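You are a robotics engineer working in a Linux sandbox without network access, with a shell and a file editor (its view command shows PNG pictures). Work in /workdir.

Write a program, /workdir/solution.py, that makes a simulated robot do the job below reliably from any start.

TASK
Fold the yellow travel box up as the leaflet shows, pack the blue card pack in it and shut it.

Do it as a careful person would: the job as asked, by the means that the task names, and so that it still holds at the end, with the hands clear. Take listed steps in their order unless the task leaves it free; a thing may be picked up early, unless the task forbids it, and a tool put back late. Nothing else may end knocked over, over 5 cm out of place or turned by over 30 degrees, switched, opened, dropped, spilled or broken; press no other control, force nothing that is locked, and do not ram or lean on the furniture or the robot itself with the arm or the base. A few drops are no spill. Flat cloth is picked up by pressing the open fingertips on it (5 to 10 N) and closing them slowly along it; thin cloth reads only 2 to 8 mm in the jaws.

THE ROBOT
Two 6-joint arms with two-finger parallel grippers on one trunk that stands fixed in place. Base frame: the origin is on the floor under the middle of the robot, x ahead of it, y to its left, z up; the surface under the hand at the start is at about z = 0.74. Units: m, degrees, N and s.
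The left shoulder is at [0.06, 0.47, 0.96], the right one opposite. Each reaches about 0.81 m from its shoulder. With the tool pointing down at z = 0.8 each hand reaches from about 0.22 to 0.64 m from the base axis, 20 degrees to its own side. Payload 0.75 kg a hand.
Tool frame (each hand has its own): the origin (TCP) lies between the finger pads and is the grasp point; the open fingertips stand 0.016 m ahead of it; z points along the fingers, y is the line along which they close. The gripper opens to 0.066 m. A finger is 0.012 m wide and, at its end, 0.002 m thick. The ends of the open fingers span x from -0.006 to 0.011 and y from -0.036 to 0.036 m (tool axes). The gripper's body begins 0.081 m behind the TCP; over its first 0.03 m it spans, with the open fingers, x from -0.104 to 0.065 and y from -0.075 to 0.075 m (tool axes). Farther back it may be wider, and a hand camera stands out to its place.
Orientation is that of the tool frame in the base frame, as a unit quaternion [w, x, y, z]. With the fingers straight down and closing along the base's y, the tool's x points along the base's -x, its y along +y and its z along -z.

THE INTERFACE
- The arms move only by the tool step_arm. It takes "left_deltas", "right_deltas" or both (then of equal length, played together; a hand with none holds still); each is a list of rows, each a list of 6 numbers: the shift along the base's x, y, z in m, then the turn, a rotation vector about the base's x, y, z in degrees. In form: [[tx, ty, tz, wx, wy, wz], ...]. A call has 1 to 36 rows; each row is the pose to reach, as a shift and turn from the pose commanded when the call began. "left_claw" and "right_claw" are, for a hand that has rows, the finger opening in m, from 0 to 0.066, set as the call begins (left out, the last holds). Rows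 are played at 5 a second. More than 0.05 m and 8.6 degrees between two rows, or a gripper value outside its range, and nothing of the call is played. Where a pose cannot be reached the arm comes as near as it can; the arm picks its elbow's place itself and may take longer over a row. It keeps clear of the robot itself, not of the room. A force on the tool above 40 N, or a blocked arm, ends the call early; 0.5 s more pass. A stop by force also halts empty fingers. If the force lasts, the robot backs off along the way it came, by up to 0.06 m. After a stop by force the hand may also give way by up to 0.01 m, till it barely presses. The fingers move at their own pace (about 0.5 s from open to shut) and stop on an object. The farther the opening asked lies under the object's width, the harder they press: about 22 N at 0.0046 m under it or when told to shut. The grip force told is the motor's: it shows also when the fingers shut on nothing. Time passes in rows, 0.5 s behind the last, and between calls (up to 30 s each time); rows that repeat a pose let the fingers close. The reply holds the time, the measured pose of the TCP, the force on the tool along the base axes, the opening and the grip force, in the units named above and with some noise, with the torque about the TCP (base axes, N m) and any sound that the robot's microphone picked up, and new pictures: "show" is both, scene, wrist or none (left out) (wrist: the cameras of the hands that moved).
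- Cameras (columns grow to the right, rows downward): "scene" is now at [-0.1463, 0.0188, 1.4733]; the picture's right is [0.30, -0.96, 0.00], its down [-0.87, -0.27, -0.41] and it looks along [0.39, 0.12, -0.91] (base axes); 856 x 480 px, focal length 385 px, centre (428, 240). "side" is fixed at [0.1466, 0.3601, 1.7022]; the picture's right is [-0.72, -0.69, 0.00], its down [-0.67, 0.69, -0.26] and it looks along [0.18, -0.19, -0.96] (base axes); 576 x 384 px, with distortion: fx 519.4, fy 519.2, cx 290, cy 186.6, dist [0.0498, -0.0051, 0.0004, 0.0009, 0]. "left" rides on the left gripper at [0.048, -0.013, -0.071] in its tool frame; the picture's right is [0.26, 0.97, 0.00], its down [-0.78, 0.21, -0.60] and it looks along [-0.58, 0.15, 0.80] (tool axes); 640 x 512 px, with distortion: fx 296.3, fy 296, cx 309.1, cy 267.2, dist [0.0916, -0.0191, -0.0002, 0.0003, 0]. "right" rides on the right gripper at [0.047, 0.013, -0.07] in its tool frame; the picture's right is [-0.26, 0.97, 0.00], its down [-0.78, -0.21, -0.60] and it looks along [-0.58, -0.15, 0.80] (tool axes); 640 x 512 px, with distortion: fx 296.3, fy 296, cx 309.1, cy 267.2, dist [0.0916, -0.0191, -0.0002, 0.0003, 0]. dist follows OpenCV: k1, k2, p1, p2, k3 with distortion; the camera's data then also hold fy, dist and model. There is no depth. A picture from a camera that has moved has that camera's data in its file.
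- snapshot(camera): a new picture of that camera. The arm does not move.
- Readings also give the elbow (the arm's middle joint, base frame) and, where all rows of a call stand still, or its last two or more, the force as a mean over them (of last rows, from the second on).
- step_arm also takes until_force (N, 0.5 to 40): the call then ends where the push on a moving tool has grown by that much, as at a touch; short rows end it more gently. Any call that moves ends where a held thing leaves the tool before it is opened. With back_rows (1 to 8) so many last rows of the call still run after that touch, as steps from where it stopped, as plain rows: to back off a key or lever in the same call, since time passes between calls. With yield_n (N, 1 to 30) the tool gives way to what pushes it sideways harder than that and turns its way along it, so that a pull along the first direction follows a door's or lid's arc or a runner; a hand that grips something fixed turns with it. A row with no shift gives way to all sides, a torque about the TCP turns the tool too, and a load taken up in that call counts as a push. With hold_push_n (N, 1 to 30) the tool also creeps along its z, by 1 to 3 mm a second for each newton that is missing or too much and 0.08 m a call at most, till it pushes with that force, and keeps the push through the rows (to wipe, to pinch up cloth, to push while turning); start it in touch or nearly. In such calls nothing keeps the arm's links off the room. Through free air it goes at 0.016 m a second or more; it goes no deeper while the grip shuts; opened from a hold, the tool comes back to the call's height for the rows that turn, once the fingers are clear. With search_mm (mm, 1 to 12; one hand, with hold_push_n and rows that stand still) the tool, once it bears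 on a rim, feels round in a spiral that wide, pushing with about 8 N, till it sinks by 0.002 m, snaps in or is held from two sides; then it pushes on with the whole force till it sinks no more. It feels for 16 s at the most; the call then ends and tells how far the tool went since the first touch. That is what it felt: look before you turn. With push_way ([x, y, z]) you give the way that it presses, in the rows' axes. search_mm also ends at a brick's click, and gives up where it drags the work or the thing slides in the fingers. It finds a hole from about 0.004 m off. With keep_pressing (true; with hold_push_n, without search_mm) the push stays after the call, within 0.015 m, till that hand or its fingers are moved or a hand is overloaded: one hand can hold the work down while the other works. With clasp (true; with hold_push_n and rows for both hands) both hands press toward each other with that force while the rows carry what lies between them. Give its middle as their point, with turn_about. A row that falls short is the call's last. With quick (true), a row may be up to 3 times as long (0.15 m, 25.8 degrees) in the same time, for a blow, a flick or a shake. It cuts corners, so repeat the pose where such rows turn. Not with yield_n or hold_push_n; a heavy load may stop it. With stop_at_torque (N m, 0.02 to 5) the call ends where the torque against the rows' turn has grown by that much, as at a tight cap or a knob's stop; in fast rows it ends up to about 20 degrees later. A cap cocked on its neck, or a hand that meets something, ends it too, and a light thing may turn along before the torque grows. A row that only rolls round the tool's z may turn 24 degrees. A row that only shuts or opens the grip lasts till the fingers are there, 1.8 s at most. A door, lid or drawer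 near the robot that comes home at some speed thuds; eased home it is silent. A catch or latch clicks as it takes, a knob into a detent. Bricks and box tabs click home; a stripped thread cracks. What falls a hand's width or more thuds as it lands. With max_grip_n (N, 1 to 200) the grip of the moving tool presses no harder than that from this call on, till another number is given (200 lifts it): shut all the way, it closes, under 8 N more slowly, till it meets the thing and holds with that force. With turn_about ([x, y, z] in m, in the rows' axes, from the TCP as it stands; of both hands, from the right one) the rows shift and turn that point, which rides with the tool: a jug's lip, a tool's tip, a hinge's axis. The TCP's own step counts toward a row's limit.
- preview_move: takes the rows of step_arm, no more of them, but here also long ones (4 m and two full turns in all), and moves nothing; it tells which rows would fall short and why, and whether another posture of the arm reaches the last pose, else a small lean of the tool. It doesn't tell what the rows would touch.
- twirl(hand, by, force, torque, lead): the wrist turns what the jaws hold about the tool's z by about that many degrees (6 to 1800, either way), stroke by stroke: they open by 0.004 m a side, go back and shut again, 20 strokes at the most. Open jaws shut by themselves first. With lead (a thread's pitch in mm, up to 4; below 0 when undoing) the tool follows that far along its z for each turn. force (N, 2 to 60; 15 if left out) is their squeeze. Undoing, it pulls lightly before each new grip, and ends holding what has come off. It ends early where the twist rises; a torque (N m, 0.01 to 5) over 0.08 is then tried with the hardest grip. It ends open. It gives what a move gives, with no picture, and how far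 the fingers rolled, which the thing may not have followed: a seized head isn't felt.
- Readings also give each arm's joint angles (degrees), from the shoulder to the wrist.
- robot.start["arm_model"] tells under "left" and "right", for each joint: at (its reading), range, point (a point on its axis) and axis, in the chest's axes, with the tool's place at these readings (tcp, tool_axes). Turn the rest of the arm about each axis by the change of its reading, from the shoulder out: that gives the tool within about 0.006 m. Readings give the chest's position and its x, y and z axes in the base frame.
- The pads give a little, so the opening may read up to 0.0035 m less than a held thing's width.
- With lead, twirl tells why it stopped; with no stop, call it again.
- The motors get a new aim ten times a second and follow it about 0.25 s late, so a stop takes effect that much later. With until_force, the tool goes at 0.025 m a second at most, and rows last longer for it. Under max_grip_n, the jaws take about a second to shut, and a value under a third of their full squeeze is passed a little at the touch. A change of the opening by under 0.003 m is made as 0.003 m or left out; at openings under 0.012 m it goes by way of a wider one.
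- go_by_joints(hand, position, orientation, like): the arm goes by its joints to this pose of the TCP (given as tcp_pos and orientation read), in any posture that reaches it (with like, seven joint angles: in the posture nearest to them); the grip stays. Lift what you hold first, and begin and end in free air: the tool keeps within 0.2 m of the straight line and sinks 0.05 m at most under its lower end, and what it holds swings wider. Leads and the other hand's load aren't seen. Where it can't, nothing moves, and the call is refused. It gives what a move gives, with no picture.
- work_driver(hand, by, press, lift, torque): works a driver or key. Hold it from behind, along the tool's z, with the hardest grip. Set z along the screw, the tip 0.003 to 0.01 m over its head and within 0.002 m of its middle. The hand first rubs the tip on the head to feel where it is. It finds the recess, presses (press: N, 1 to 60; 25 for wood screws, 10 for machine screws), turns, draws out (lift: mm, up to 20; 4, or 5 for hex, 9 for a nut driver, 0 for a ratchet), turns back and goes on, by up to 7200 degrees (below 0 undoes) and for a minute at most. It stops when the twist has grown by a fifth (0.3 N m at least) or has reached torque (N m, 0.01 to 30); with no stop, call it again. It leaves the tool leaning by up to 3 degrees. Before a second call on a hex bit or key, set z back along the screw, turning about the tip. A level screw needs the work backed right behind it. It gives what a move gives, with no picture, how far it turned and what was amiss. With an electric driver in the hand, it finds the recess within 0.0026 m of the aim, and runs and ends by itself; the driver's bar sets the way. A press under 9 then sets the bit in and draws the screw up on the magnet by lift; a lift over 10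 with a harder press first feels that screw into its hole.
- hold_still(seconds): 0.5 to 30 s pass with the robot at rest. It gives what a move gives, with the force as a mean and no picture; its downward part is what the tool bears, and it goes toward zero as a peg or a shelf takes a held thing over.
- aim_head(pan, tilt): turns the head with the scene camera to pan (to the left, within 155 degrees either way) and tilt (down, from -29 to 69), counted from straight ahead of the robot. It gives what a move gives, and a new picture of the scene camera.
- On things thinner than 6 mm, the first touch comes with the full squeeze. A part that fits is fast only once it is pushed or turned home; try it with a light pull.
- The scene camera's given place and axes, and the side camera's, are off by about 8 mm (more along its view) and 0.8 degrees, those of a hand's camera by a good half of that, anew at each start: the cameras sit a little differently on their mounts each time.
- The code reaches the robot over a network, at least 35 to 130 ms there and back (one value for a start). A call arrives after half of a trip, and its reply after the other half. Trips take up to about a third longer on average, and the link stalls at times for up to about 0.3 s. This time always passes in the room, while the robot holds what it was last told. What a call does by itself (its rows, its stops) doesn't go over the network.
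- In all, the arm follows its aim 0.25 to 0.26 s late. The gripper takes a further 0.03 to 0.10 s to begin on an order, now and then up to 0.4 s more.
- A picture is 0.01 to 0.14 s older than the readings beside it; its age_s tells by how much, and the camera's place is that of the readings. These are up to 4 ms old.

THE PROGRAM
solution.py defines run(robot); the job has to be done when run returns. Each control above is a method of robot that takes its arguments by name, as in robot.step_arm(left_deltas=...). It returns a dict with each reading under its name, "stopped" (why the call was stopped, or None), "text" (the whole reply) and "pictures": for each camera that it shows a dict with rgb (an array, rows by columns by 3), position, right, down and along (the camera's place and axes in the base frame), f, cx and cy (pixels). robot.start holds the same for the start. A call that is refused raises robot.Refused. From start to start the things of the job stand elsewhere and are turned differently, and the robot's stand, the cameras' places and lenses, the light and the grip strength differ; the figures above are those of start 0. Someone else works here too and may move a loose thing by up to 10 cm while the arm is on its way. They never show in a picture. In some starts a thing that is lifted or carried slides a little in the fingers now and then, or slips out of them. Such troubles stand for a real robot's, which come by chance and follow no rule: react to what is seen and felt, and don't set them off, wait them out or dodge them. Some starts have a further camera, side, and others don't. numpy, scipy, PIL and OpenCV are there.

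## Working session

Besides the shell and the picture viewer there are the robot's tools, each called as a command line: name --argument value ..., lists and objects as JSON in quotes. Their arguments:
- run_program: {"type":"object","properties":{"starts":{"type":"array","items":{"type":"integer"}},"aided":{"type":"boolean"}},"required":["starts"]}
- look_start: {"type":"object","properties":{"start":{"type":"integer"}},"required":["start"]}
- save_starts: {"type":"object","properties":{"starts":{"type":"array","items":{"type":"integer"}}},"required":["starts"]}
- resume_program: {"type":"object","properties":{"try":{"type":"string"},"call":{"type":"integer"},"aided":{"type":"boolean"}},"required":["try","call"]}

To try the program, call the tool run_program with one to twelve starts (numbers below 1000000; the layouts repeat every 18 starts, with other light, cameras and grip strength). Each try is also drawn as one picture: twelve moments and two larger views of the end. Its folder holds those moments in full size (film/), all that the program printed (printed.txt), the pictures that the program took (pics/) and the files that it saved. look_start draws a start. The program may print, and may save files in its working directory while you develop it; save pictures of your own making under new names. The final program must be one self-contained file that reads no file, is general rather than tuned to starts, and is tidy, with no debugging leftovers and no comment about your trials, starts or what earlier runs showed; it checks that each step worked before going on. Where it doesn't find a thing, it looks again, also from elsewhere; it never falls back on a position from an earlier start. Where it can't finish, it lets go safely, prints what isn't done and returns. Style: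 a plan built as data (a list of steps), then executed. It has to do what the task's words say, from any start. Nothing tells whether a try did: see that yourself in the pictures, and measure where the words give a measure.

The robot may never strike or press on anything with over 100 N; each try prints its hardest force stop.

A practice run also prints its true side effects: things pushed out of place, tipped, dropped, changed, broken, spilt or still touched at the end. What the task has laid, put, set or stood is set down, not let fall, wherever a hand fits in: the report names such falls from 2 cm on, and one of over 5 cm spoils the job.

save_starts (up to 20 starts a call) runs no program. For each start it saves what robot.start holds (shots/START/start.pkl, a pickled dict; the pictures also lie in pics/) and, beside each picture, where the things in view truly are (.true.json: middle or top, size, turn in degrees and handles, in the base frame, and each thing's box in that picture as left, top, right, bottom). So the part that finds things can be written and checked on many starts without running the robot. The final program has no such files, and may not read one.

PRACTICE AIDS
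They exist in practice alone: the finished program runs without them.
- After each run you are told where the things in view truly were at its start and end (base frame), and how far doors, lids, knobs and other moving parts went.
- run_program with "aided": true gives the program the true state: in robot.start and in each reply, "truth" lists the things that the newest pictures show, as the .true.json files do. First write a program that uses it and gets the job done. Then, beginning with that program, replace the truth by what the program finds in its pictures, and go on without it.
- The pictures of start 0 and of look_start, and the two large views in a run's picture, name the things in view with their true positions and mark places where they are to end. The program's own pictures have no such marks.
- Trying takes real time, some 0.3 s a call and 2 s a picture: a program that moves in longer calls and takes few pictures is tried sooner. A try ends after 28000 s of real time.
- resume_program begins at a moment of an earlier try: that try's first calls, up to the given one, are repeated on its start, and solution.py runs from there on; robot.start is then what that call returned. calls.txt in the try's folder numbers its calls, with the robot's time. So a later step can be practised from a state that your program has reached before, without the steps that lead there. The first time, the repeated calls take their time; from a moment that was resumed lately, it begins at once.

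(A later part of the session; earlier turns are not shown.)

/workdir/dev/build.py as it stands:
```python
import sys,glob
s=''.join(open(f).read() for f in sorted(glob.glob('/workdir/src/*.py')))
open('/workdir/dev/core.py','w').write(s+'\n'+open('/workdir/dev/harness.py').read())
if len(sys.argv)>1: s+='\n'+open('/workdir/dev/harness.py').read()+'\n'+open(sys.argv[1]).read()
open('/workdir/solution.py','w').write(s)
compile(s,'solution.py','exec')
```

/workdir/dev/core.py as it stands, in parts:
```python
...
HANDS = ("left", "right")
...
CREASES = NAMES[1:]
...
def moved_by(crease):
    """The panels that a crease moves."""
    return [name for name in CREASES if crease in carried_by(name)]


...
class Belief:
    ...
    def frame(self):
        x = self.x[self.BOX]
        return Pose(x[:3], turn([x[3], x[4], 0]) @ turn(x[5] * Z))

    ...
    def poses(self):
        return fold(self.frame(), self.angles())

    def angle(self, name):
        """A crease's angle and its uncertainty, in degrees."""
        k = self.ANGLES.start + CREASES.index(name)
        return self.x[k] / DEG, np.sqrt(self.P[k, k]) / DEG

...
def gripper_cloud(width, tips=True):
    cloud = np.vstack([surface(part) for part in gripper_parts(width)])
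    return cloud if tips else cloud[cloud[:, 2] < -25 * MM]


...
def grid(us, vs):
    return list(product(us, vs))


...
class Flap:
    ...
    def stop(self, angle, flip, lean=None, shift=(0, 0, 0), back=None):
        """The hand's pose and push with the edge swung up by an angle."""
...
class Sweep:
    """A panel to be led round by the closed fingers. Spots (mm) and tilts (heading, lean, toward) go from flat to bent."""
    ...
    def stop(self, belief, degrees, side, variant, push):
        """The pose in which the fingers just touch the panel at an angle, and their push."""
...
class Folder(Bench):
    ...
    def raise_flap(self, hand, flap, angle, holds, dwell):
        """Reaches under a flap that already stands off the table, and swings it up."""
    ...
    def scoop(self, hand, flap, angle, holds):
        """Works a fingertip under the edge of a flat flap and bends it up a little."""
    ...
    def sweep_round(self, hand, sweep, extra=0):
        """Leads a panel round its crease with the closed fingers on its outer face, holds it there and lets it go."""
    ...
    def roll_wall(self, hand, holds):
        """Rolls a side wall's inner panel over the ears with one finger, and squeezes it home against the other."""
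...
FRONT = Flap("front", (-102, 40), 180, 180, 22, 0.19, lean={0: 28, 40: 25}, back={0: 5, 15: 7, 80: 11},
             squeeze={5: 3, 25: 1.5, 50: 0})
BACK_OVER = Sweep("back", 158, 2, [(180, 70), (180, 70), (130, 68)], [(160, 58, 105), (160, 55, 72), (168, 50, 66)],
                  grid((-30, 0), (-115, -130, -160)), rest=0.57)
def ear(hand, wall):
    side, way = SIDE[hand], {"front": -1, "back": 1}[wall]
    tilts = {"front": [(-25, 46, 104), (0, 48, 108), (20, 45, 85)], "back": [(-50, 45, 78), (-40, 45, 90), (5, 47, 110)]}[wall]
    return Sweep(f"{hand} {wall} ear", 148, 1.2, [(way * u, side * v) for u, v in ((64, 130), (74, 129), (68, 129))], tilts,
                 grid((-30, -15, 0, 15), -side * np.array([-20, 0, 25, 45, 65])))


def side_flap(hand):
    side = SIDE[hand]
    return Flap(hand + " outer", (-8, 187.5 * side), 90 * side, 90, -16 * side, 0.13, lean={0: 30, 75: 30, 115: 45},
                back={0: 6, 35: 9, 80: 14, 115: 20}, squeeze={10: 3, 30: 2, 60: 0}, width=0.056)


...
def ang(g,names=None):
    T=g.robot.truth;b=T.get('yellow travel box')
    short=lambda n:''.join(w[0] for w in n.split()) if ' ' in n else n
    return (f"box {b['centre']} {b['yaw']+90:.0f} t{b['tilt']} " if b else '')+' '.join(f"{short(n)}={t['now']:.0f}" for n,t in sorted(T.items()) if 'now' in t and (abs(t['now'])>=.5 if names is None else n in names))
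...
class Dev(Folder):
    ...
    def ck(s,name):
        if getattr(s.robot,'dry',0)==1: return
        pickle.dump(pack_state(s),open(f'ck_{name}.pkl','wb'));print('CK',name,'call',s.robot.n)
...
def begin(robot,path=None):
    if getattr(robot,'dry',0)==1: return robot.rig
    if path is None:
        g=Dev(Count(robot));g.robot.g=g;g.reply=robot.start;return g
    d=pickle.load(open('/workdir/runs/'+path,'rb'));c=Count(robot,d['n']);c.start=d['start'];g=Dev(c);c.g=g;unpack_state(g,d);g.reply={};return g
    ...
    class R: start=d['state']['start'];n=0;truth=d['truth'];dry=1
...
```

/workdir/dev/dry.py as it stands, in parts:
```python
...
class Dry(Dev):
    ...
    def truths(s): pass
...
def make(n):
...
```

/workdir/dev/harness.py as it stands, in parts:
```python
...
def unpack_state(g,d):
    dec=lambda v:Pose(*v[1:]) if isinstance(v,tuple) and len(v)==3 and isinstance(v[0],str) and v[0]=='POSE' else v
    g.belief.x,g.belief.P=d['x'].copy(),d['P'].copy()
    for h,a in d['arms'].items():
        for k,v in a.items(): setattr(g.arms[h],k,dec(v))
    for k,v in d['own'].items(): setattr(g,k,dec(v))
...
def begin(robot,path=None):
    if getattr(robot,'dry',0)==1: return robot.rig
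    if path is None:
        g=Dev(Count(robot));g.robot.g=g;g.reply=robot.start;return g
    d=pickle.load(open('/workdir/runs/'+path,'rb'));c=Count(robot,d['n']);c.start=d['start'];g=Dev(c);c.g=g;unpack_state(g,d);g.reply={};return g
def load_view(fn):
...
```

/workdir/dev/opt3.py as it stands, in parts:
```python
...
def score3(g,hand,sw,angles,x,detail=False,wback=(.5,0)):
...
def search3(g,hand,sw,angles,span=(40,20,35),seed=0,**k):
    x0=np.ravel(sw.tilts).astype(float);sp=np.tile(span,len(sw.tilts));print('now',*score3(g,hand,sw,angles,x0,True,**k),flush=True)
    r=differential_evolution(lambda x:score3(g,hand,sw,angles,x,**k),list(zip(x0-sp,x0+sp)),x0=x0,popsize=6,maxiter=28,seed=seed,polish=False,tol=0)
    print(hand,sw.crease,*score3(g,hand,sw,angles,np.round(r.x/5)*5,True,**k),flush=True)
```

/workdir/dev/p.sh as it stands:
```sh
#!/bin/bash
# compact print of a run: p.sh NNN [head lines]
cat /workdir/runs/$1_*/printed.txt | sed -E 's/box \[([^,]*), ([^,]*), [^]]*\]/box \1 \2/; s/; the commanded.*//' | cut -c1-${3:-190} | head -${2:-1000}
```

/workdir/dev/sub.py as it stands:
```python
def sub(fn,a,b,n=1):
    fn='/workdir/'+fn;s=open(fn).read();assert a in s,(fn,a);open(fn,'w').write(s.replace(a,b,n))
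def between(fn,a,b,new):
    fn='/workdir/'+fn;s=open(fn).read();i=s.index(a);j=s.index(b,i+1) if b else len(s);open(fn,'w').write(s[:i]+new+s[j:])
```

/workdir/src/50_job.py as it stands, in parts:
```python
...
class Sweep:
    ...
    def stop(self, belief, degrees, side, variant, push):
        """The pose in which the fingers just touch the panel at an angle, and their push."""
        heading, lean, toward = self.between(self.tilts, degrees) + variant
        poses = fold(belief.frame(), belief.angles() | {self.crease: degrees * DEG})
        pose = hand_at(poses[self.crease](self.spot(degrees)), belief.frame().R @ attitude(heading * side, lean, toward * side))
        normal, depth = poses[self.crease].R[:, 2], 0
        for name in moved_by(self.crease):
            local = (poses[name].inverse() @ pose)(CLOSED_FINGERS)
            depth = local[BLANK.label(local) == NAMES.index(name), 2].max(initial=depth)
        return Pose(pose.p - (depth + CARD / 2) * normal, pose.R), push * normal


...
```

```bash
cd /workdir; cat > dev/f5.py <<'E'
def sync(g):
    if getattr(g.robot,'dry',0)==1: return
    g.robot.snapshot(camera='scene');g.truths();print('   truth:',ang(g))
def run(robot):
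    g=begin(robot,'039_start10/ck_front1.pkl');sync(g)
    g.raise_flap('left',FRONT,153,grid((5,20,35),(0,-25,-45,-65)),15);sync(g);g.ck('front')
    g.sweep_round('left',BACK_OVER);sync(g);g.ck('back')
    for h in HANDS:
        for w in ('front','back'): g.sweep_round(h,ear(h,w));sync(g);g.ck(h+'_'+w)
E
python3 dev/build.py dev/f5.py; cat dev/dry.py; cat dev/opt.py dev/opt3.py
```

```text
"""dry run: python3 dev/dry.py devfile layouts..."""
import sys,json;sys.path.insert(0,'/workdir/dev')
from core import *
import core
class DryRobot:
    dry=1;n=0;truth={};rows=0
    def hold_still(s,seconds): s.rows+=5*seconds;return {}
class Dry(Dev):
    def follow(s,rows,grip=None,pause=0,**o):
        for h,w in (grip or {}).items(): s.arms[h].width=w
        n=len(next(iter(rows.values())));s.robot.rows+=n+pause+3;s.robot.n+=1;worst=1
        for k in range(n):
            for h,p in rows.items():
                a=s.arms[h];old=a.kinematics.pose(a.aim);a.aim=a.joints=p[k][0];a.push=p[k][1];g=old.gap(a.kinematics.pose(a.aim))
                if g[0]>.046 or g[1]>8*DEG: print('   BIG ROW',g)
                if a.aim[4]<8*DEG: s.warn(f'{h} wrist straight')
            if k%2==0 or k==n-1:
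                for h in rows:
                    b=s.body(h);c=cKDTree(s.body(other(h))).query(b,distance_upper_bound=.03)[0].min()
                    if c<.012: s.warn(f'hands {c*1e3:.0f}')
                    c=cKDTree(ROBOT_PLATE).query(b,distance_upper_bound=.03)[0].min()
                    if c<.012: s.warn(f'plate {h} {c*1e3:.0f}')
        s.reply={}
    warned=None
    def warn(s,t):
        k=(s.robot.n,t.split()[0])
        if k!=s.warned: print('   WARN call',s.robot.n,t)
        s.warned=k
    def jump(s,h,pose): a=s.arms[h];a.joints=a.kinematics.posture(pose)[0];a.anchor()
    def take(s,r): pass
    def picture(s,c): return None
    def look(s,*a,**k): pass
    def truths(s): pass
    def survey(s):
        for h in HANDS: s.jump(h,parking(h))
    def calibrate_roughly(s):
        f=s.belief.fit;s.belief.fit=lambda *a:None;L=s.leaflet;core.find_leaflet=lambda *a:L;super().calibrate_roughly()
def make(n):
    st=pickle.load(open(f'/workdir/shots/{n}/start.pkl','rb'));r=DryRobot();r.start=st;g=r.rig=Dry(r);b=g.belief
    d=json.load(open(f'/workdir/shots/{n}/pics/000_scene.true.json'));d=d if isinstance(d,list) else d['things'];T={t['name']:t for t in d}
    t=T['yellow travel box'];b.place(*t['centre'][:2],(t['yaw']+90)*DEG,.001,.01);t=T['blue card pack'];g.pack=Pose([*t['centre'][:2],TABLE_Z],turn((t['yaw']+90)*DEG*Z))
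    g.leaflet=FL(b,Rig.view(g,'scene',st));g.reply={}
    def fp(*a):
        p=g.aim('right').p
        return 1,(Pose([*PACK_SPOT,TABLE_Z],g.pack.R) if np.linalg.norm(p[:2]-PACK_SPOT)<.02 else g.pack)
    core.find_pack=fp
    return r
FL=find_leaflet
if __name__=='__main__':
    ns=dict(core.__dict__);exec(open(sys.argv[1]).read(),ns)
    for n in sys.argv[2:]:
        r=make(int(n));t=time.time();print('== layout',n)
        if len(sys.argv)>4: r.rig.verbose=False
        try: ns['run'](r)
        except Failed as e:
            import traceback;print('   FAILED',e,[f.name for f in traceback.extract_tb(e.__traceback__)][1:])
        print('   calls',r.n,'robot time %.0f cpu %.0f'%(r.rows/5,time.time()-t))
"""offline search of attitudes for a sweep"""
import sys;sys.path.insert(0,'/workdir/dev')
from dry import *
from scipy.optimize import differential_evolution
HAND_BODY = cKDTree(gripper_cloud(0)[gripper_cloud(0)[:, 2] < -50 * MM])
FING=CLOSED_FINGERS[::2]
def score(g,hand,name,spots,angles,x,detail=False,wback=.5,frames=None):
    side=SIDE[hand];moving=[e for e in CREASES if name in carried_by(e)]
    A,Bb=attitude(x[2]*side,x[0],x[1]*side),attitude((x[2]+x[5])*side,x[3],x[4]*side)
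    key=(name,tuple(angles));C=g.__dict__.setdefault('cache',{})
    if key not in C:
        st=[fold(g.belief.frame(),g.belief.angles()|{name:a*DEG}) for a in angles]
        C[key]=(st,[np.vstack([p[e](PANEL_CLOUDS[e][::3]) for e in moving]) for p in st],cKDTree(np.vstack([g.box(but=moving),g.surroundings()])))
    st,cards,tree=C[key];poses=[];backs=[];cl=[];own=[];tab=[]
    for k,P in enumerate(st):
        t=k/(len(st)-1);R=g.belief.frame().R@Pose(R=A).toward(Pose(R=Bb),t).R;spot=np.array(spots[0])*(1-t)+np.array(spots[1])*t
        pose=hand_at(P[name](np.array([*spot,0])*MM),R);n=P[name].R[:,2];d=np.full(len(FING),-1.)
        for e in moving:
            l=(P[e].inverse()@pose)(FING);d=np.maximum(d,np.where(BLANK.label(l)==NAMES.index(e),l[:,2],-1))
        backs.append(TIP_Z-FING[d>d.max()-.0005,2].min());pose=Pose(pose.p-(d.max()+CARD/2)*n,R);poses.append(pose)
        c=pose(gripper_cloud(0));cl.append(min(.025,tree.query(c,distance_upper_bound=.03)[0].min()));tab.append(pose(HAND_BODY.data)[:,2].min()-TABLE_Z)
        own.append(min(.025,HAND_BODY.query(pose.inverse()(cards[k]),distance_upper_bound=.03)[0].min()))
    ease=min(g.track(hand,[Pose(p.p+[dx,dy,0],p.R) for p in poses[::2]+poses[-1:]])[1] for dx,dy in ((.012,.012),(-.012,-.012)))/DEG
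    s=min(min(cl),min(own),min(tab))*1e3-wback*np.mean(backs[:3])*1e3-.6*max(0,14-ease)-.02*(abs(x[0]-x[3])+abs(x[1]-x[4])+abs(x[5]))
    if detail: return 's %.1f'%s,np.round(x),'clear',(np.array(cl)*1e3).round(),'own %.0f tab %.0f ease %.0f'%(min(own)*1e3,min(tab)*1e3,ease),'back',(np.array(backs)*1e3).round()
    return -s
def search(g,hand,name,spots,angles,bounds=None,seed=0,**k):
    bounds=bounds or [(10,65),(30,150),(-200,200),(10,65),(30,150),(-70,70)]
    r=differential_evolution(lambda x:score(g,hand,name,spots,angles,x,**k),bounds,popsize=8,maxiter=22,seed=seed,polish=False,tol=0)
    print(hand,name,*score(g,hand,name,spots,angles,np.round(r.x/5)*5,True,**k),flush=True)
def state(x=.4,y=.02,**a):
    r=make(10);g=r.rig;g.survey();g.pack=Pose([*PACK_SPOT,TABLE_Z]);g.belief.place(x,y,0,.001,.01)
    for n,v in a.items(): g.belief.expect(n.replace('_',' '),v,1)
    return g
"""offline search of Sweep tilts with any number of keys"""
from opt import *
from dataclasses import replace
def score3(g,hand,sw,angles,x,detail=False,wback=(.5,0)):
    side=SIDE[hand];name=sw.crease;moving=moved_by(name);sw=replace(sw,tilts=np.reshape(x,(-1,3)))
    key=(name,tuple(angles));C=g.__dict__.setdefault('cache',{})
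    if key not in C:
        st=[fold(g.belief.frame(),g.belief.angles()|{name:a*DEG}) for a in angles]
        C[key]=(st,[np.vstack([p[e](PANEL_CLOUDS[e][::3]) for e in moving]) for p in st],cKDTree(np.vstack([g.box(but=moving),g.surroundings()])))
    st,cards,tree=C[key];poses=[];backs=[];cl=[];own=[];tab=[]
    for k,P in enumerate(st):
        hd,le,to=sw.between(sw.tilts,angles[k]);R=g.belief.frame().R@attitude(hd*side,le,to*side)
        pose=hand_at(P[name](sw.spot(angles[k])),R);n=P[name].R[:,2];d=np.full(len(FING),-1.)
        for e in moving:
            l=(P[e].inverse()@pose)(FING);d=np.maximum(d,np.where(BLANK.label(l)==NAMES.index(e),l[:,2],-1))
        backs.append(TIP_Z-FING[d>d.max()-.0005,2].min());pose=Pose(pose.p-(d.max()+CARD/2)*n,R);poses.append(pose)
        c=pose(gripper_cloud(0));cl.append(min(.02,tree.query(c,distance_upper_bound=.03)[0].min()));tab.append(pose(HAND_BODY.data)[:,2].min()-TABLE_Z)
        own.append(min(.025,HAND_BODY.query(pose.inverse()(cards[k]),distance_upper_bound=.03)[0].min()))
    ease=min(g.track(hand,[Pose(p.p+[dx,dy,0],p.R) for p in poses[::2]+poses[-1:]])[1] for dx,dy in ((.012,.012),(-.012,-.012)))/DEG
    wb=np.linspace(*wback,len(backs));turned=np.abs(np.diff(sw.tilts,axis=0)).sum()
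    s=min(min(cl),min(own),min(tab))*1e3+.2*np.mean(cl)*1e3-np.mean(wb*backs)*1e3-.6*max(0,14-ease)-.02*turned
    if detail: return 's %.1f'%s,np.reshape(x,(-1,3)).astype(int).tolist(),'clear',(np.array(cl)*1e3).round(),'own %.0f tab %.0f ease %.0f'%(min(own)*1e3,min(tab)*1e3,ease),'back',(np.array(backs)*1e3).round()
    return -s
def search3(g,hand,sw,angles,span=(40,20,35),seed=0,**k):
    x0=np.ravel(sw.tilts).astype(float);sp=np.tile(span,len(sw.tilts));print('now',*score3(g,hand,sw,angles,x0,True,**k),flush=True)
    r=differential_evolution(lambda x:score3(g,hand,sw,angles,x,**k),list(zip(x0-sp,x0+sp)),x0=x0,popsize=6,maxiter=28,seed=seed,polish=False,tol=0)
    print(hand,sw.crease,*score3(g,hand,sw,angles,np.round(r.x/5)*5,True,**k),flush=True)
```

resume_program --try "039_start10" --call 85 --aided true

```text
start 10: the program ran to its end; ended at 444 s after 72 calls; force stops 0; side effects: travel box is still touched; picture: runs/040_start10/film.png
truly, at the start (base frame, m): yellow travel box middle [0.398, 0.168, 0.741], turned -76.0 degrees; blue card pack middle [0.419, -0.208, 0.752], turned -86.0 degrees; yellow travel box inside top [0.402, 0.169, 0.742], turned -76.0 degrees; yellow travel box left outer wall middle [0.37, 0.279, 0.741], turned to -0.0 degrees (shut 90.0, open 0.0); yellow travel box left front ear middle [0.295, 0.258, 0.741], turned to -0.0 degrees (shut 90.0, open 0.0); yellow travel box left wall top middle [0.364, 0.304, 0.741], turned to 0.0 degrees (shut 90.0, open 0.0); yellow travel box left inner wall middle [0.357, 0.329, 0.741], turned to 0.0 degrees (shut 90.0, open 0.0); yellow travel box front wall middle [0.322, 0.149, 0.741], turned to 0.0 degrees (shut 90.0, open 0.0); yellow travel box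 left back ear middle [0.446, 0.297, 0.741], turned to 0.0 degrees (shut 90.0, open 0.0); yellow travel box back wall middle [0.475, 0.188, 0.741], turned to -0.0 degrees (shut 90.0, open 0.0); yellow travel box right front ear middle [0.351, 0.04, 0.741], turned to -0.0 degrees (shut 90.0, open 0.0); yellow travel box left lid wing middle [0.529, 0.305, 0.741], turned to 0.0 degrees (shut 90.0, open 0.0); yellow travel box right inner wall middle [0.439, 0.008, 0.741], turned to 0.0 degrees (shut 90.0, open 0.0); yellow travel box right wall top middle [0.433, 0.033, 0.741], turned to 0.0 degrees (shut 90.0, open 0.0); yellow travel box right outer wall middle [0.427, 0.058, 0.741], turned to 0.0 degrees (shut 90.0, open 0.0); yellow travel box lid middle [0.551, 0.208, 0.741], turned to -0.0 degrees (shut 90.0, open 0.0)
truly, at the end (base frame, m): yellow travel box middle [0.415, 0.036, 0.741], turned -98.0 degrees; blue card pack middle [0.36, -0.25, 0.752], turned -86.0 degrees; yellow travel box inside top [0.419, 0.035, 0.742], turned -98.0 degrees; yellow travel box front wall middle [0.355, 0.044, 0.764], turned to 78.8 degrees (shut 90.0, open 0.0); yellow travel box left front ear middle [0.39, 0.128, 0.767], turned to 91.5 degrees (shut 90.0, open 0.0); yellow travel box right inner wall middle [0.392, -0.129, 0.741], turned to 0.5 degrees (shut 90.0, open 0.0); yellow travel box back wall middle [0.473, 0.028, 0.764], turned to 83.5 degrees (shut 90.0, open 0.0); yellow travel box right wall top middle [0.395, -0.103, 0.741], turned to -0.6 degrees (shut 90.0, open 0.0); yellow travel box left back ear middle [0.461, 0.12, 0.766], turned to 85.6 degrees (shut 90.0, open 0.0); yellow travel box right lid wing middle [0.461, -0.071, 0.845], turned to 0.5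 degrees (shut 90.0, open 0.0); yellow travel box right outer wall middle [0.399, -0.078, 0.741], turned to 0.1 degrees (shut 90.0, open 0.0); yellow travel box right back ear middle [0.437, -0.057, 0.766], turned to 89.8 degrees (shut 90.0, open 0.0); yellow travel box left outer wall middle [0.43, 0.149, 0.741], turned to 0.0 degrees (shut 90.0, open 0.0); yellow travel box right front ear middle [0.366, -0.047, 0.767], turned to 90.4 degrees (shut 90.0, open 0.0); yellow travel box lid middle [0.475, 0.027, 0.843], turned to 6.7 degrees (shut 90.0, open 0.0); yellow travel box left wall top middle [0.434, 0.175, 0.741], turned to 0.2 degrees (shut 90.0, open 0.0)
truly, parts that move: yellow travel box left outer wall turns from 90 (shut) to 0 (open) degrees: -0 at the start, -0 to 0.8 on the way, 0 at the end; yellow travel box left front ear turns from 90 (shut) to 0 (open) degrees: -0 at the start, -21.3 to 153.1 on the way, 91.5 at the end; yellow travel box left wall top turns from 90 (shut) to 0 (open) degrees: 0 at the start, 0 to 0.3 on the way, 0.2 at the end; yellow travel box left inner wall turns from 90 (shut) to 0 (open) degrees: 0 at the start, 0 to 0.3 on the way, 0.2 at the end; yellow travel box front wall turns from 90 (shut) to 0 (open) degrees: 0 at the start, 0 to 146.4 on the way, 78.8 at the end; yellow travel box left back ear turns from 90 (shut) to 0 (open) degrees: 0 at the start, -23.4 to 146.5 on the way, 85.6 at the end; yellow travel box back wall turns from 90 (shut) to 0 (open) degrees: -0 at the start, -0 to 90.9 on the way, 83.5 at the end; yellow travel box right front ear turns from 90 (shut) to 0 (open) degrees: -0 at the start, -21.3 to 151.3 on the way, 90.4 at the end
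be -1 
[4] left front ear: tip [-30.9  54.7  15.2] f [-1.  1.  1.] w 0 box [0.414, 0.034, 0.741] -8 t0 back=91 front=79 lbe=-10 lfe=153 lw=16 lid=7 rbe=-10 rfe=-9 rt=-1 | bel 414 43 -7 seen 90 0.78
[5] left front ear 91±2: tip [-42.1 147.7  64.3] f [ 2. -2. -3.] w 0 box [0.414, 0.034, 0.741] -8 t0 back=91 front=79 lbe=-10 lfe=92 lw=16 lid=7 rbe=-10 rfe=-9 rt=-1 | bel 413 43 -7 seen 156 0.71
   truth: box [0.414, 0.034, 0.741] -8 t0 back=91 front=79 lbe=-10 lfe=92 lw=16 lid=7 rbe=-10 rfe=-9 rt=-1
CK left_front call 126
  chose left clear 5 cost 1.8 ease 10 (0, 6, 0)
  chose right clear 16 cost -0.7 ease 17 tip [-15. -25.   1.] lean 15 to -125 cube -1 stays
[6] left back ear: tip [23.  55.4  7.8] f [-0.  1.  2.] w 0 box [0.414, 0.034, 0.741] -8 t0 back=85 front=79 lbe=144 lfe=92 lw=16 lid=7 rbe=-10 rfe=-9 rt=-1 | bel 413 42 -7 seen 129 0.69
[7] left back ear 89±4: tip [ 14.9 155.6  50.8] f [ 3. -0. -2.] w 0 box [0.414, 0.034, 0.741] -8 t0 back=85 front=79 lbe=86 lfe=92 lw=16 lid=7 rbe=-10 rfe=-9 rt=-1 | bel 414 41 -7 seen 152 0.66
   truth: box [0.414, 0.034, 0.741] -8 t0 back=85 front=79 lbe=86 lfe=92 lw=16 lid=7 rbe=-10 rfe=-9 rt=-1
CK left_back call 135
  chose right clear 4 cost 0.0 ease 12 (0, 0, 0)
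  chose left clear 19 cost 4.0 ease 26 tip [ 0. 25.  1.] lean 15 to 160 cube 1 
[8] right front ear: tip [-31.1 -56.1  16. ] f [-1. -0.  1.] w 0 box [0.414, 0.035, 0.741] -8 t0 back=84 front=79 lbe=86 lfe=92 lid=7 rbe=-10 rfe=151 ri=1 rt=-1 rw=0 | bel 414 42 -6 seen 1 0.33
[9] right front ear 92±2: tip [ -41.3 -148.8   63.4] f [ 1.  2. -3.] w 0 box [0.414, 0.035, 0.741] -8 t0 back=84 front=79 lbe=86 lfe=92 lid=7 rbe=-10 rfe=90 ri=1 rt=-1 rw=0 | bel 414 43 -6 seen 105 0.65
   truth: box [0.414, 0.035, 0.741] -8 t0 back=84 front=79 lbe=86 lfe=92 lid=7 rbe=-10 rfe=90 ri=1 rt=-1 rw=0
CK right_front call 148
  chose right clear 7 cost 1.8 ease 12 (0, 6, 0)
  chose left clear 19 cost -1.0 ease 26 tip [ 0. 25.  1.] lean 15 to 160 cube 1 stays
[10] right back ear: tip [ 28.6 -54.9  13.9] f [-1. -1.  0.] w 0 box [0.415, 0.036, 0.741] -8 t0 back=84 front=79 lbe=86 lfe=92 lid=7 rbe=150 rfe=90 ri=0 rt=-1 rw=0 | bel 413 43 -7 seen 75 0.68
[11] right back ear 92±3: tip [  17.7 -156.2   55.9] f [ 2.  2. -2.] w 0 box [0.415, 0.036, 0.741] -8 t0 back=84 front=79 lbe=86 lfe=92 lid=7 rbe=90 rfe=90 ri=0 rt=-1 rw=0 | bel 415 44 -7 seen 146 0.82
   truth: box [0.415, 0.036, 0.741] -8 t0 back=84 front=79 lbe=86 lfe=92 lid=7 rbe=90 rfe=90 ri=0 rt=-1 rw=0
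CK right_back call 157
```

```bash
cd /workdir; dev/p.sh 040 16 220
```

```text
   truth: box 0.403 0.026 -2 t0 back=40 front=34 lid=-0 rw=1
  chose left clear 25 cost 4.0 ease 29 [-1]
  chose right clear 20 cost 6.7 ease 19 tip [ 35. -45.   1.] lean 30 to -90 cube 139 
[0] front: tip [-13.4  38.2  21.8] f [-7.  2.  3.] w 66 box 0.413 0.032 -8 t0 back=41 front=146 lfe=-21 lo=1 rfe=-21 rw=1 | bel 404 35 -1 seen 237 0.82
[1] rest 85: tip [-98.8  24.9  67.8] f [ 2. -4. -1.] w 66 box 0.413 0.032 -8 t0 back=41 front=87 lfe=-9 lo=1 rfe=-9 rw=1 | bel 413 39 -7 seen 219 0.73
   truth: box 0.413 0.032 -8 t0 back=41 front=87 lfe=-9 lo=1 rfe=-9 rw=1
CK front call 100
  chose left clear 25 cost 2.4 ease 7 (0, 0, 12)
  chose right clear 18 cost 13.3 ease 27 tip [   0. -160.    1.] lean 30 to -55 cube 86 
[2] back: tip [-9.1 65.5 34.3] f [0. 1. 6.] w 0 box 0.413 0.034 -8 t0 front=78 lbe=-23 lfe=-9 lw=10 lid=13 rbe=-23 rfe=-9 ri=1 rt=-1 rw=1 | bel 412 41 -7 seen 39 0.40
[3] back 96±1: tip [103.1 119.7 148.6] f [ 5. -1. -2.] w 0 box 0.413 0.034 -8 t0 back=91 front=78 lbe=-10 lw=16 lid=7 rbe=-10 rfe=-9 ri=1 rt=-1 rw=1 | bel 413 40 -7 seen 99 0.66
   truth: box 0.413 0.034 -8 t0 back=91 front=78 lbe=-10 lw=16 lid=7 rbe=-10 rfe=-9 ri=1 rt=-1 rw=1
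CK back call 113
  chose left clear 4 cost 0.0 ease 26 (0, 0, 0)
  chose right clear 15 cost 4.3 ease 18 tip [-15. -25.   1.] lean 15 to -125 cube -1 
[4] left front ear: tip [-30.9  54.7  15.2] f [-1.  1.  1.] w 0 box 0.414 0.034 -8 t0 back=91 front=79 lbe=-10 lfe=153 lw=16 lid=7 rbe=-10 rfe=-9 rt=-1 | bel 414 43 -7 seen 90 0.78
```

View /workdir/runs/040_start10/sheet.png

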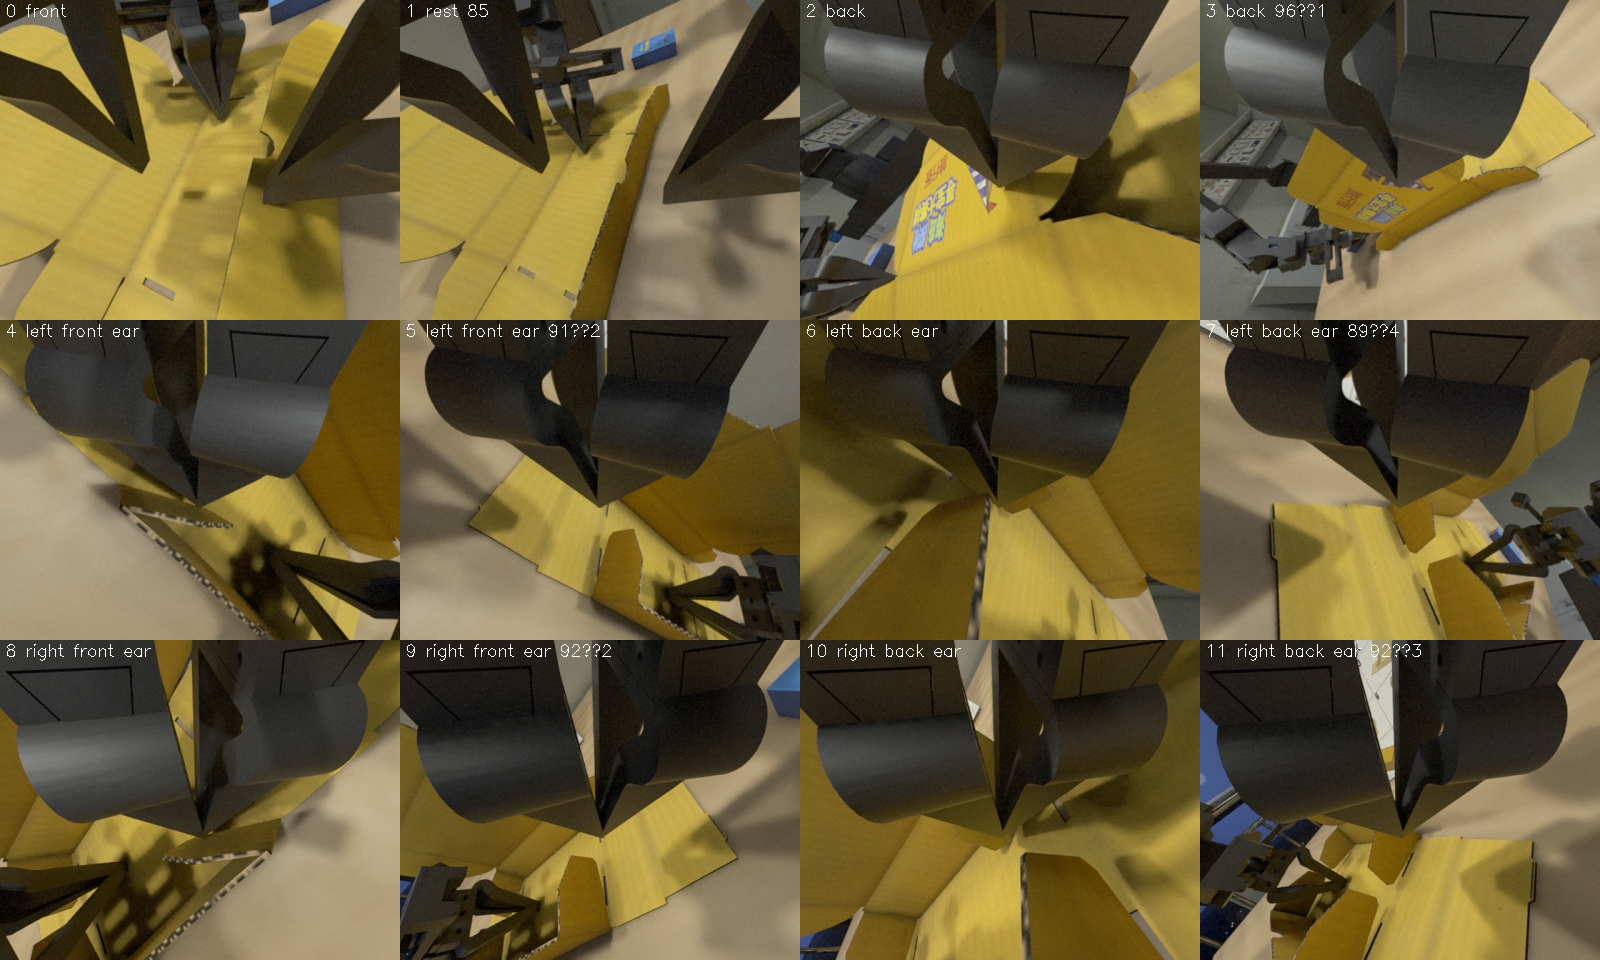

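```bash
cd /workdir; cat > dev/f5.py <<'E'
def sync(g):
    if getattr(g.robot,'dry',0)==1: return
    g.robot.snapshot(camera='scene');g.truths();print('   truth:',ang(g))
def run(robot):
    g=begin(robot,'040_start10/ck_right_back.pkl');sync(g)
    holds=grid((-30,-15,0,15),(20,0,-25,-45,-65))
    g.sweep_round('left',Sweep('front',96,3,[(-92,50)]*2,[(-60,20,60)]*2,holds,1,.92));sync(g)
    g.sweep_round('left',Sweep('back',98,1.2,[(180,70)]*2,[(170,60,95)]*2,holds,1,.9));sync(g);g.ck('nudged')
    h='left';s=1;holds=grid((-20,-10,0),-s*np.array([0,20,40,60]))
    g.scoop(h,side_flap(h),85,holds);sync(g);g.ck('left_up')
    g.roll_wall(h,holds);sync(g);g.ck('left_down')
E
python3 dev/build.py dev/f5.py
```

```text
(no output)
```

resume_program --try "040_start10" --call 157 --aided true

```text
start 10: the program crashed; ended at 444 s after 1 calls; force stops 0; side effects: travel box is still touched; picture: runs/041_start10/film.png
truly, at the start (base frame, m): yellow travel box middle [0.398, 0.168, 0.741], turned -76.0 degrees; blue card pack middle [0.419, -0.208, 0.752], turned -86.0 degrees; yellow travel box inside top [0.402, 0.169, 0.742], turned -76.0 degrees; yellow travel box left outer wall middle [0.37, 0.279, 0.741], turned to -0.0 degrees (shut 90.0, open 0.0); yellow travel box left front ear middle [0.295, 0.258, 0.741], turned to -0.0 degrees (shut 90.0, open 0.0); yellow travel box left wall top middle [0.364, 0.304, 0.741], turned to 0.0 degrees (shut 90.0, open 0.0); yellow travel box left inner wall middle [0.357, 0.329, 0.741], turned to 0.0 degrees (shut 90.0, open 0.0); yellow travel box front wall middle [0.322, 0.149, 0.741], turned to 0.0 degrees (shut 90.0, open 0.0); yellow travel box left back ear middle [0.446,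 0.297, 0.741], turned to 0.0 degrees (shut 90.0, open 0.0); yellow travel box back wall middle [0.475, 0.188, 0.741], turned to -0.0 degrees (shut 90.0, open 0.0); yellow travel box right front ear middle [0.351, 0.04, 0.741], turned to -0.0 degrees (shut 90.0, open 0.0); yellow travel box left lid wing middle [0.529, 0.305, 0.741], turned to 0.0 degrees (shut 90.0, open 0.0); yellow travel box right inner wall middle [0.439, 0.008, 0.741], turned to 0.0 degrees (shut 90.0, open 0.0); yellow travel box right wall top middle [0.433, 0.033, 0.741], turned to 0.0 degrees (shut 90.0, open 0.0); yellow travel box right outer wall middle [0.427, 0.058, 0.741], turned to 0.0 degrees (shut 90.0, open 0.0); yellow travel box lid middle [0.551, 0.208, 0.741], turned to -0.0 degrees (shut 90.0, open 0.0)
truly, at the end (base frame, m): yellow travel box middle [0.415, 0.036, 0.741], turned -98.0 degrees; blue card pack middle [0.36, -0.25, 0.752], turned -86.0 degrees; yellow travel box inside top [0.419, 0.035, 0.742], turned -98.0 degrees; yellow travel box front wall middle [0.355, 0.044, 0.764], turned to 78.8 degrees (shut 90.0, open 0.0); yellow travel box left front ear middle [0.39, 0.128, 0.767], turned to 91.5 degrees (shut 90.0, open 0.0); yellow travel box right inner wall middle [0.392, -0.129, 0.741], turned to 0.5 degrees (shut 90.0, open 0.0); yellow travel box back wall middle [0.473, 0.028, 0.764], turned to 83.5 degrees (shut 90.0, open 0.0); yellow travel box right wall top middle [0.395, -0.103, 0.741], turned to -0.6 degrees (shut 90.0, open 0.0); yellow travel box left back ear middle [0.461, 0.12, 0.766], turned to 85.6 degrees (shut 90.0, open 0.0); yellow travel box right lid wing middle [0.461, -0.071, 0.845], turned to 0.5 degrees (shut 90.0, open 0.0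); yellow travel box right outer wall middle [0.399, -0.078, 0.741], turned to 0.1 degrees (shut 90.0, open 0.0); yellow travel box right back ear middle [0.437, -0.057, 0.766], turned to 89.8 degrees (shut 90.0, open 0.0); yellow travel box left outer wall middle [0.43, 0.149, 0.741], turned to 0.0 degrees (shut 90.0, open 0.0); yellow travel box right front ear middle [0.366, -0.047, 0.767], turned to 90.4 degrees (shut 90.0, open 0.0); yellow travel box lid middle [0.475, 0.027, 0.843], turned to 6.7 degrees (shut 90.0, open 0.0); yellow travel box left wall top middle [0.434, 0.175, 0.741], turned to 0.2 degrees (shut 90.0, open 0.0)
truly, parts that move: yellow travel box left outer wall turns from 90 (shut) to 0 (open) degrees: -0 at the start, -0 to 0.8 on the way, 0 at the end; yellow travel box left front ear turns from 90 (shut) to 0 (open) degrees: -0 at the start, -21.3 to 153.1 on the way, 91.5 at the end; yellow travel box left wall top turns from 90 (shut) to 0 (open) degrees: 0 at the start, 0 to 0.3 on the way, 0.2 at the end; yellow travel box left inner wall turns from 90 (shut) to 0 (open) degrees: 0 at the start, 0 to 0.3 on the way, 0.2 at the end; yellow travel box front wall turns from 90 (shut) to 0 (open) degrees: 0 at the start, 0 to 146.4 on the way, 78.8 at the end; yellow travel box left back ear turns from 90 (shut) to 0 (open) degrees: 0 at the start, -23.4 to 146.5 on the way, 85.6 at the end; yellow travel box back wall turns from 90 (shut) to 0 (open) degrees: -0 at the start, -0 to 90.9 on the way, 83.5 at the end; yellow travel box right front ear turns from 90 (shut) to 0 (open) degrees: -0 at the start, -21.3 to 151.3 on the way, 90.4 at the end
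   truth: box [0.415, 0.036, 0.741] -8 t0 back=84 front=79 lbe=86 lfe=92 lid=7 rbe=90 rfe=90 ri=0 rt=-1 rw=0
Traceback (most recent call last):
  File "solution.py", line 1561, in run
    g.sweep_round('left',Sweep('front',96,3,[(-92,50)]*2,[(-60,20,60)]*2,holds,1,.92));sync(g)
    ~~~~~~~~~~~~~^^^^^^^^^^^^^^^^^^^^^^^^^^^^^^^^^^^^^^^^^^^^^^^^^^^^^^^^^^^^^^^^^^^^^
  File "solution.py", line 1314, in sweep_round
    variant, poses = self.choose(hand, ways, 0, Room(self.surroundings(), self.box(but=moved_by(name))), 3 * MM, True)
                     ~~~~~~~~~~~^^^^^^^^^^^^^^^^^^^^^^^^^^^^^^^^^^^^^^^^^^^^^^^^^^^^^^^^^^^^^^^^^^^^^^^^^^^^^^^^^^^^^^
  File "solution.py", line 1500, in choose
    r=super().choose(hand,*a,**k)
  File "solution.py", line 958, in choose
    raise Failed(f"the {hand} hand has no room to work")
<run_path>.Failed: the left hand has no room to work
```

```bash
cd /workdir; python3 - <<'E'
import sys;sys.path.insert(0,'dev')
from sub import *
sub('dev/harness.py',"""    if getattr(robot,'dry',0)==1: return robot.rig
""","""    if getattr(robot,'dry',0)==1:
        if path and os.environ.get('CK'): unpack_state(robot.rig,pickle.load(open('/workdir/runs/'+path,'rb')))
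        return robot.rig
""")
open('dev/harness.py','a').write('''def sync(g):
    if getattr(g.robot,'dry',0)==1: return
    g.robot.snapshot(camera='scene');g.truths();print('   truth:',ang(g))
''')
E
cat > /tmp/a.py <<'E'
import sys;sys.path.insert(0,'/workdir/dev')
from opt3 import *
r=make(10);g=r.rig;unpack_state(g,pickle.load(open('/workdir/runs/040_start10/ck_right_back.pkl','rb')))
print({n:round(g.belief.angle(n)[0]) for n in CREASES})
holds=[]
sw=Sweep('front',96,3,[(-92,50)]*2,[(-60,20,60)]*2,holds,1,.92)
search3(g,'left',sw,[65,80,96],span=(120,20,60))
sw=Sweep('back',98,1.2,[(180,70)]*2,[(170,60,95)]*2,holds,1,.9)
print(score3(g,'left',sw,[75,85,98],np.ravel(sw.tilts),True))
E
python3 dev/build.py dev/f5.py; python3 /tmp/a.py
```

```text
{'front': 79, 'back': 84, 'lid': 7, 'tuck': 0, 'left front ear': 92, 'left back ear': 86, 'left outer': 0, 'left top': 0, 'left inner': 0, 'left wing': 16, 'right front ear': 90, 'right back ear': 90, 'right outer': 0, 'right top': -1, 'right inner': 0, 'right wing': 0}
now s -0.7 [[-60, 20, 60], [-60, 20, 60]] clear [ 3.  1. 20.] own 25 tab 19 ease 17 back [15. 13. 11.]
left front s 7.4 [[-130, 20, 0], [-125, 35, 0]] clear [10. 20. 20.] own 11 tab 8 ease 24 back [15. 11.  9.]
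('s 6.9', [[170, 60, 95], [170, 60, 95]], 'clear', array([20., 20., 20.]), 'own 12 tab 89 ease 24', 'back', array([39., 34., 34.]))
```

```bash
cd /workdir; cat > dev/f5.py <<'E'
def run(robot):
    g=begin(robot,'040_start10/ck_right_back.pkl');sync(g)
    holds=grid((-30,-15,0,15),(20,0,-25,-45,-65))
    g.sweep_round('left',Sweep('front',96,3,[(-92,50)]*2,[(-80,25,120)]*2,holds,1,.92));sync(g)
    g.sweep_round('left',Sweep('back',98,1.2,[(180,70)]*2,[(170,60,95)]*2,holds,1,.9));sync(g);g.ck('nudged')
    h='left';s=1;holds=grid((-20,-10,0),-s*np.array([0,20,40,60]))
    g.scoop(h,side_flap(h),85,holds);sync(g);g.ck('left_up')
    g.roll_wall(h,holds);sync(g);g.ck('left_down')
E
python3 dev/build.py dev/f5.py; CK=1 python3 dev/dry.py dev/f5.py 10
```

```text
== layout 10
   FAILED the left hand has no room to work ['run', 'sweep_round', 'choose', 'choose']
   calls 0 robot time 0 cpu 0
```

```bash
cd /workdir; cat > /tmp/a.py <<'E'
import sys;sys.path.insert(0,'/workdir/dev')
from opt3 import *
r=make(10);g=r.rig;unpack_state(g,pickle.load(open('/workdir/runs/040_start10/ck_right_back.pkl','rb')))
for t in [(-80,25,120),(-90,30,90),(-90,30,60),(-130,25,20),(90,25,120),(90,30,90),(0,30,90),(180,30,100)]:
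  sw=Sweep('front',96,3,[(-92,50)]*2,[t]*2,[],1,.92)
  print(score3(g,'left',sw,[65,80,96],np.ravel(sw.tilts),True))
  p=sw.stop(g.belief,65,1,(0,0,0),0)[0];c=p(gripper_cloud(0));print(c.min(0),c.max(0))
print(g.belief.frame().p, g.leaflet.min(0))
E
python3 /tmp/a.py
```

```text
('s -45.2', [[-80, 25, 120], [-80, 25, 120]], 'clear', array([1., 1., 1.]), 'own 25 tab 12 ease -57', 'back', array([15., 13., 13.]))
[0.12 0.06 0.71] [0.27 0.24 0.92]
('s -5.0', [[-90, 30, 90], [-90, 30, 90]], 'clear', array([ 1.,  1., 16.]), 'own 25 tab 5 ease 9', 'back', array([18., 15., 13.]))
[0.14 0.08 0.7 ] [0.29 0.26 0.91]
('s -3.0', [[-90, 30, 60], [-90, 30, 60]], 'clear', array([ 2.,  1., 20.]), 'own 25 tab 1 ease 21', 'back', array([26., 18., 15.]))
[0.16 0.06 0.7 ] [0.31 0.24 0.92]
('s 1.7', [[-130, 25, 20], [-130, 25, 20]], 'clear', array([ 2., 19., 20.]), 'own 21 tab 13 ease 30', 'back', array([15., 11., 11.]))
[0.17 0.04 0.71] [0.35 0.2  0.93]
('s -45.0', [[90, 25, 120], [90, 25, 120]], 'clear', array([1., 1., 3.]), 'own 25 tab 15 ease -57', 'back', array([12., 12., 11.]))
[0.12 0.09 0.71] [0.28 0.28 0.92]
('s -8.3', [[90, 30, 90], [90, 30, 90]], 'clear', array([ 0.,  1., 12.]), 'own 25 tab -1 ease 10', 'back', array([23., 18., 16.]))
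[0.13 0.1  0.7 ] [0.29 0.29 0.91]
('s -6.0', [[0, 30, 90], [0, 30, 90]], 'clear', array([1., 1., 8.]), 'own 25 tab 3 ease 10', 'back', array([21., 12., 12.]))
[0.15 0.09 0.71] [0.32 0.26 0.91]
('s -8.5', [[180, 30, 100], [180, 30, 100]], 'clear', array([ 1.,  2., 14.]), 'own 25 tab 2 ease 3', 'back', array([18., 15., 11.]))
[0.1  0.1  0.71] [0.27 0.26 0.92]
[0.41 0.04 0.74] [ 0.65 -0.06  0.74]
```

```bash
cd /workdir; python3 - <<'E'
import sys;sys.path.insert(0,'dev')
from sub import *
sub('src/50_job.py',"""        for name in moved_by(self.crease):
            local""","""        for name in (name for name in moved_by(self.crease) if poses[name].R[:, 2] @ normal > 0.7):
            local""")
sub('dev/opt3.py',"""        for e in moving:
            l=""","""        for e in [e for e in moving if P[e].R[:,2]@n>.7]:
            l=""")
E
python3 dev/build.py dev/f5.py; CK=1 python3 dev/dry.py dev/f5.py 10
```

```text
== layout 10
  chose left clear 25 cost 1.8 ease 14 (0, -6, 0)
  chose right clear 8 cost 4.3 ease 16 tip [-15. -25.   1.] lean 15 to -90 cube -0 
   WARN call 6 hands 11
   WARN call 7 hands 10
   WARN call 8 hands 10
  chose left clear 25 cost 0.0 ease 27 (0, 0, 0)
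   FAILED the right hand has no room to work ['run', 'sweep_round', 'hold', 'choose', 'choose']
   calls 9 robot time 25 cpu 10
```

```bash
cd /workdir; sed -i 's/holds=grid((-30,-15,0,15),(20,0,-25,-45,-65))/holds=grid((-30,-15,0,15),(20,0,-25,-45,-65,-115,-140))/' dev/f5.py
python3 dev/build.py dev/f5.py; CK=1 python3 dev/dry.py dev/f5.py 10
```

```text
== layout 10
  chose left clear 25 cost 1.8 ease 14 (0, -6, 0)
  chose right clear 25 cost 9.8 ease 17 tip [   0. -115.    1.] lean 30 to -90 cube -180 
  chose left clear 25 cost 0.0 ease 27 (0, 0, 0)
  chose right clear 25 cost 11.4 ease 17 tip [ -30. -140.    1.] lean 30 to -160 cube -87 
  chose left clear 16 cost 0.0 ease 31 [1]
  chose right clear 15 cost 3.4 ease 16 tip [-10. -20.   1.] lean 15 to -125 cube -1 
   BIG ROW (np.float64(0.047182913395947185), np.float64(0.05442283179477449))
  chose right clear 7 cost 4.2 ease 12 tip [  0. -20.   1.] lean 30 to -125 cube 94 
   WARN call 40 hands 11
   WARN call 41 hands 11
   calls 45 robot time 117 cpu 16
```

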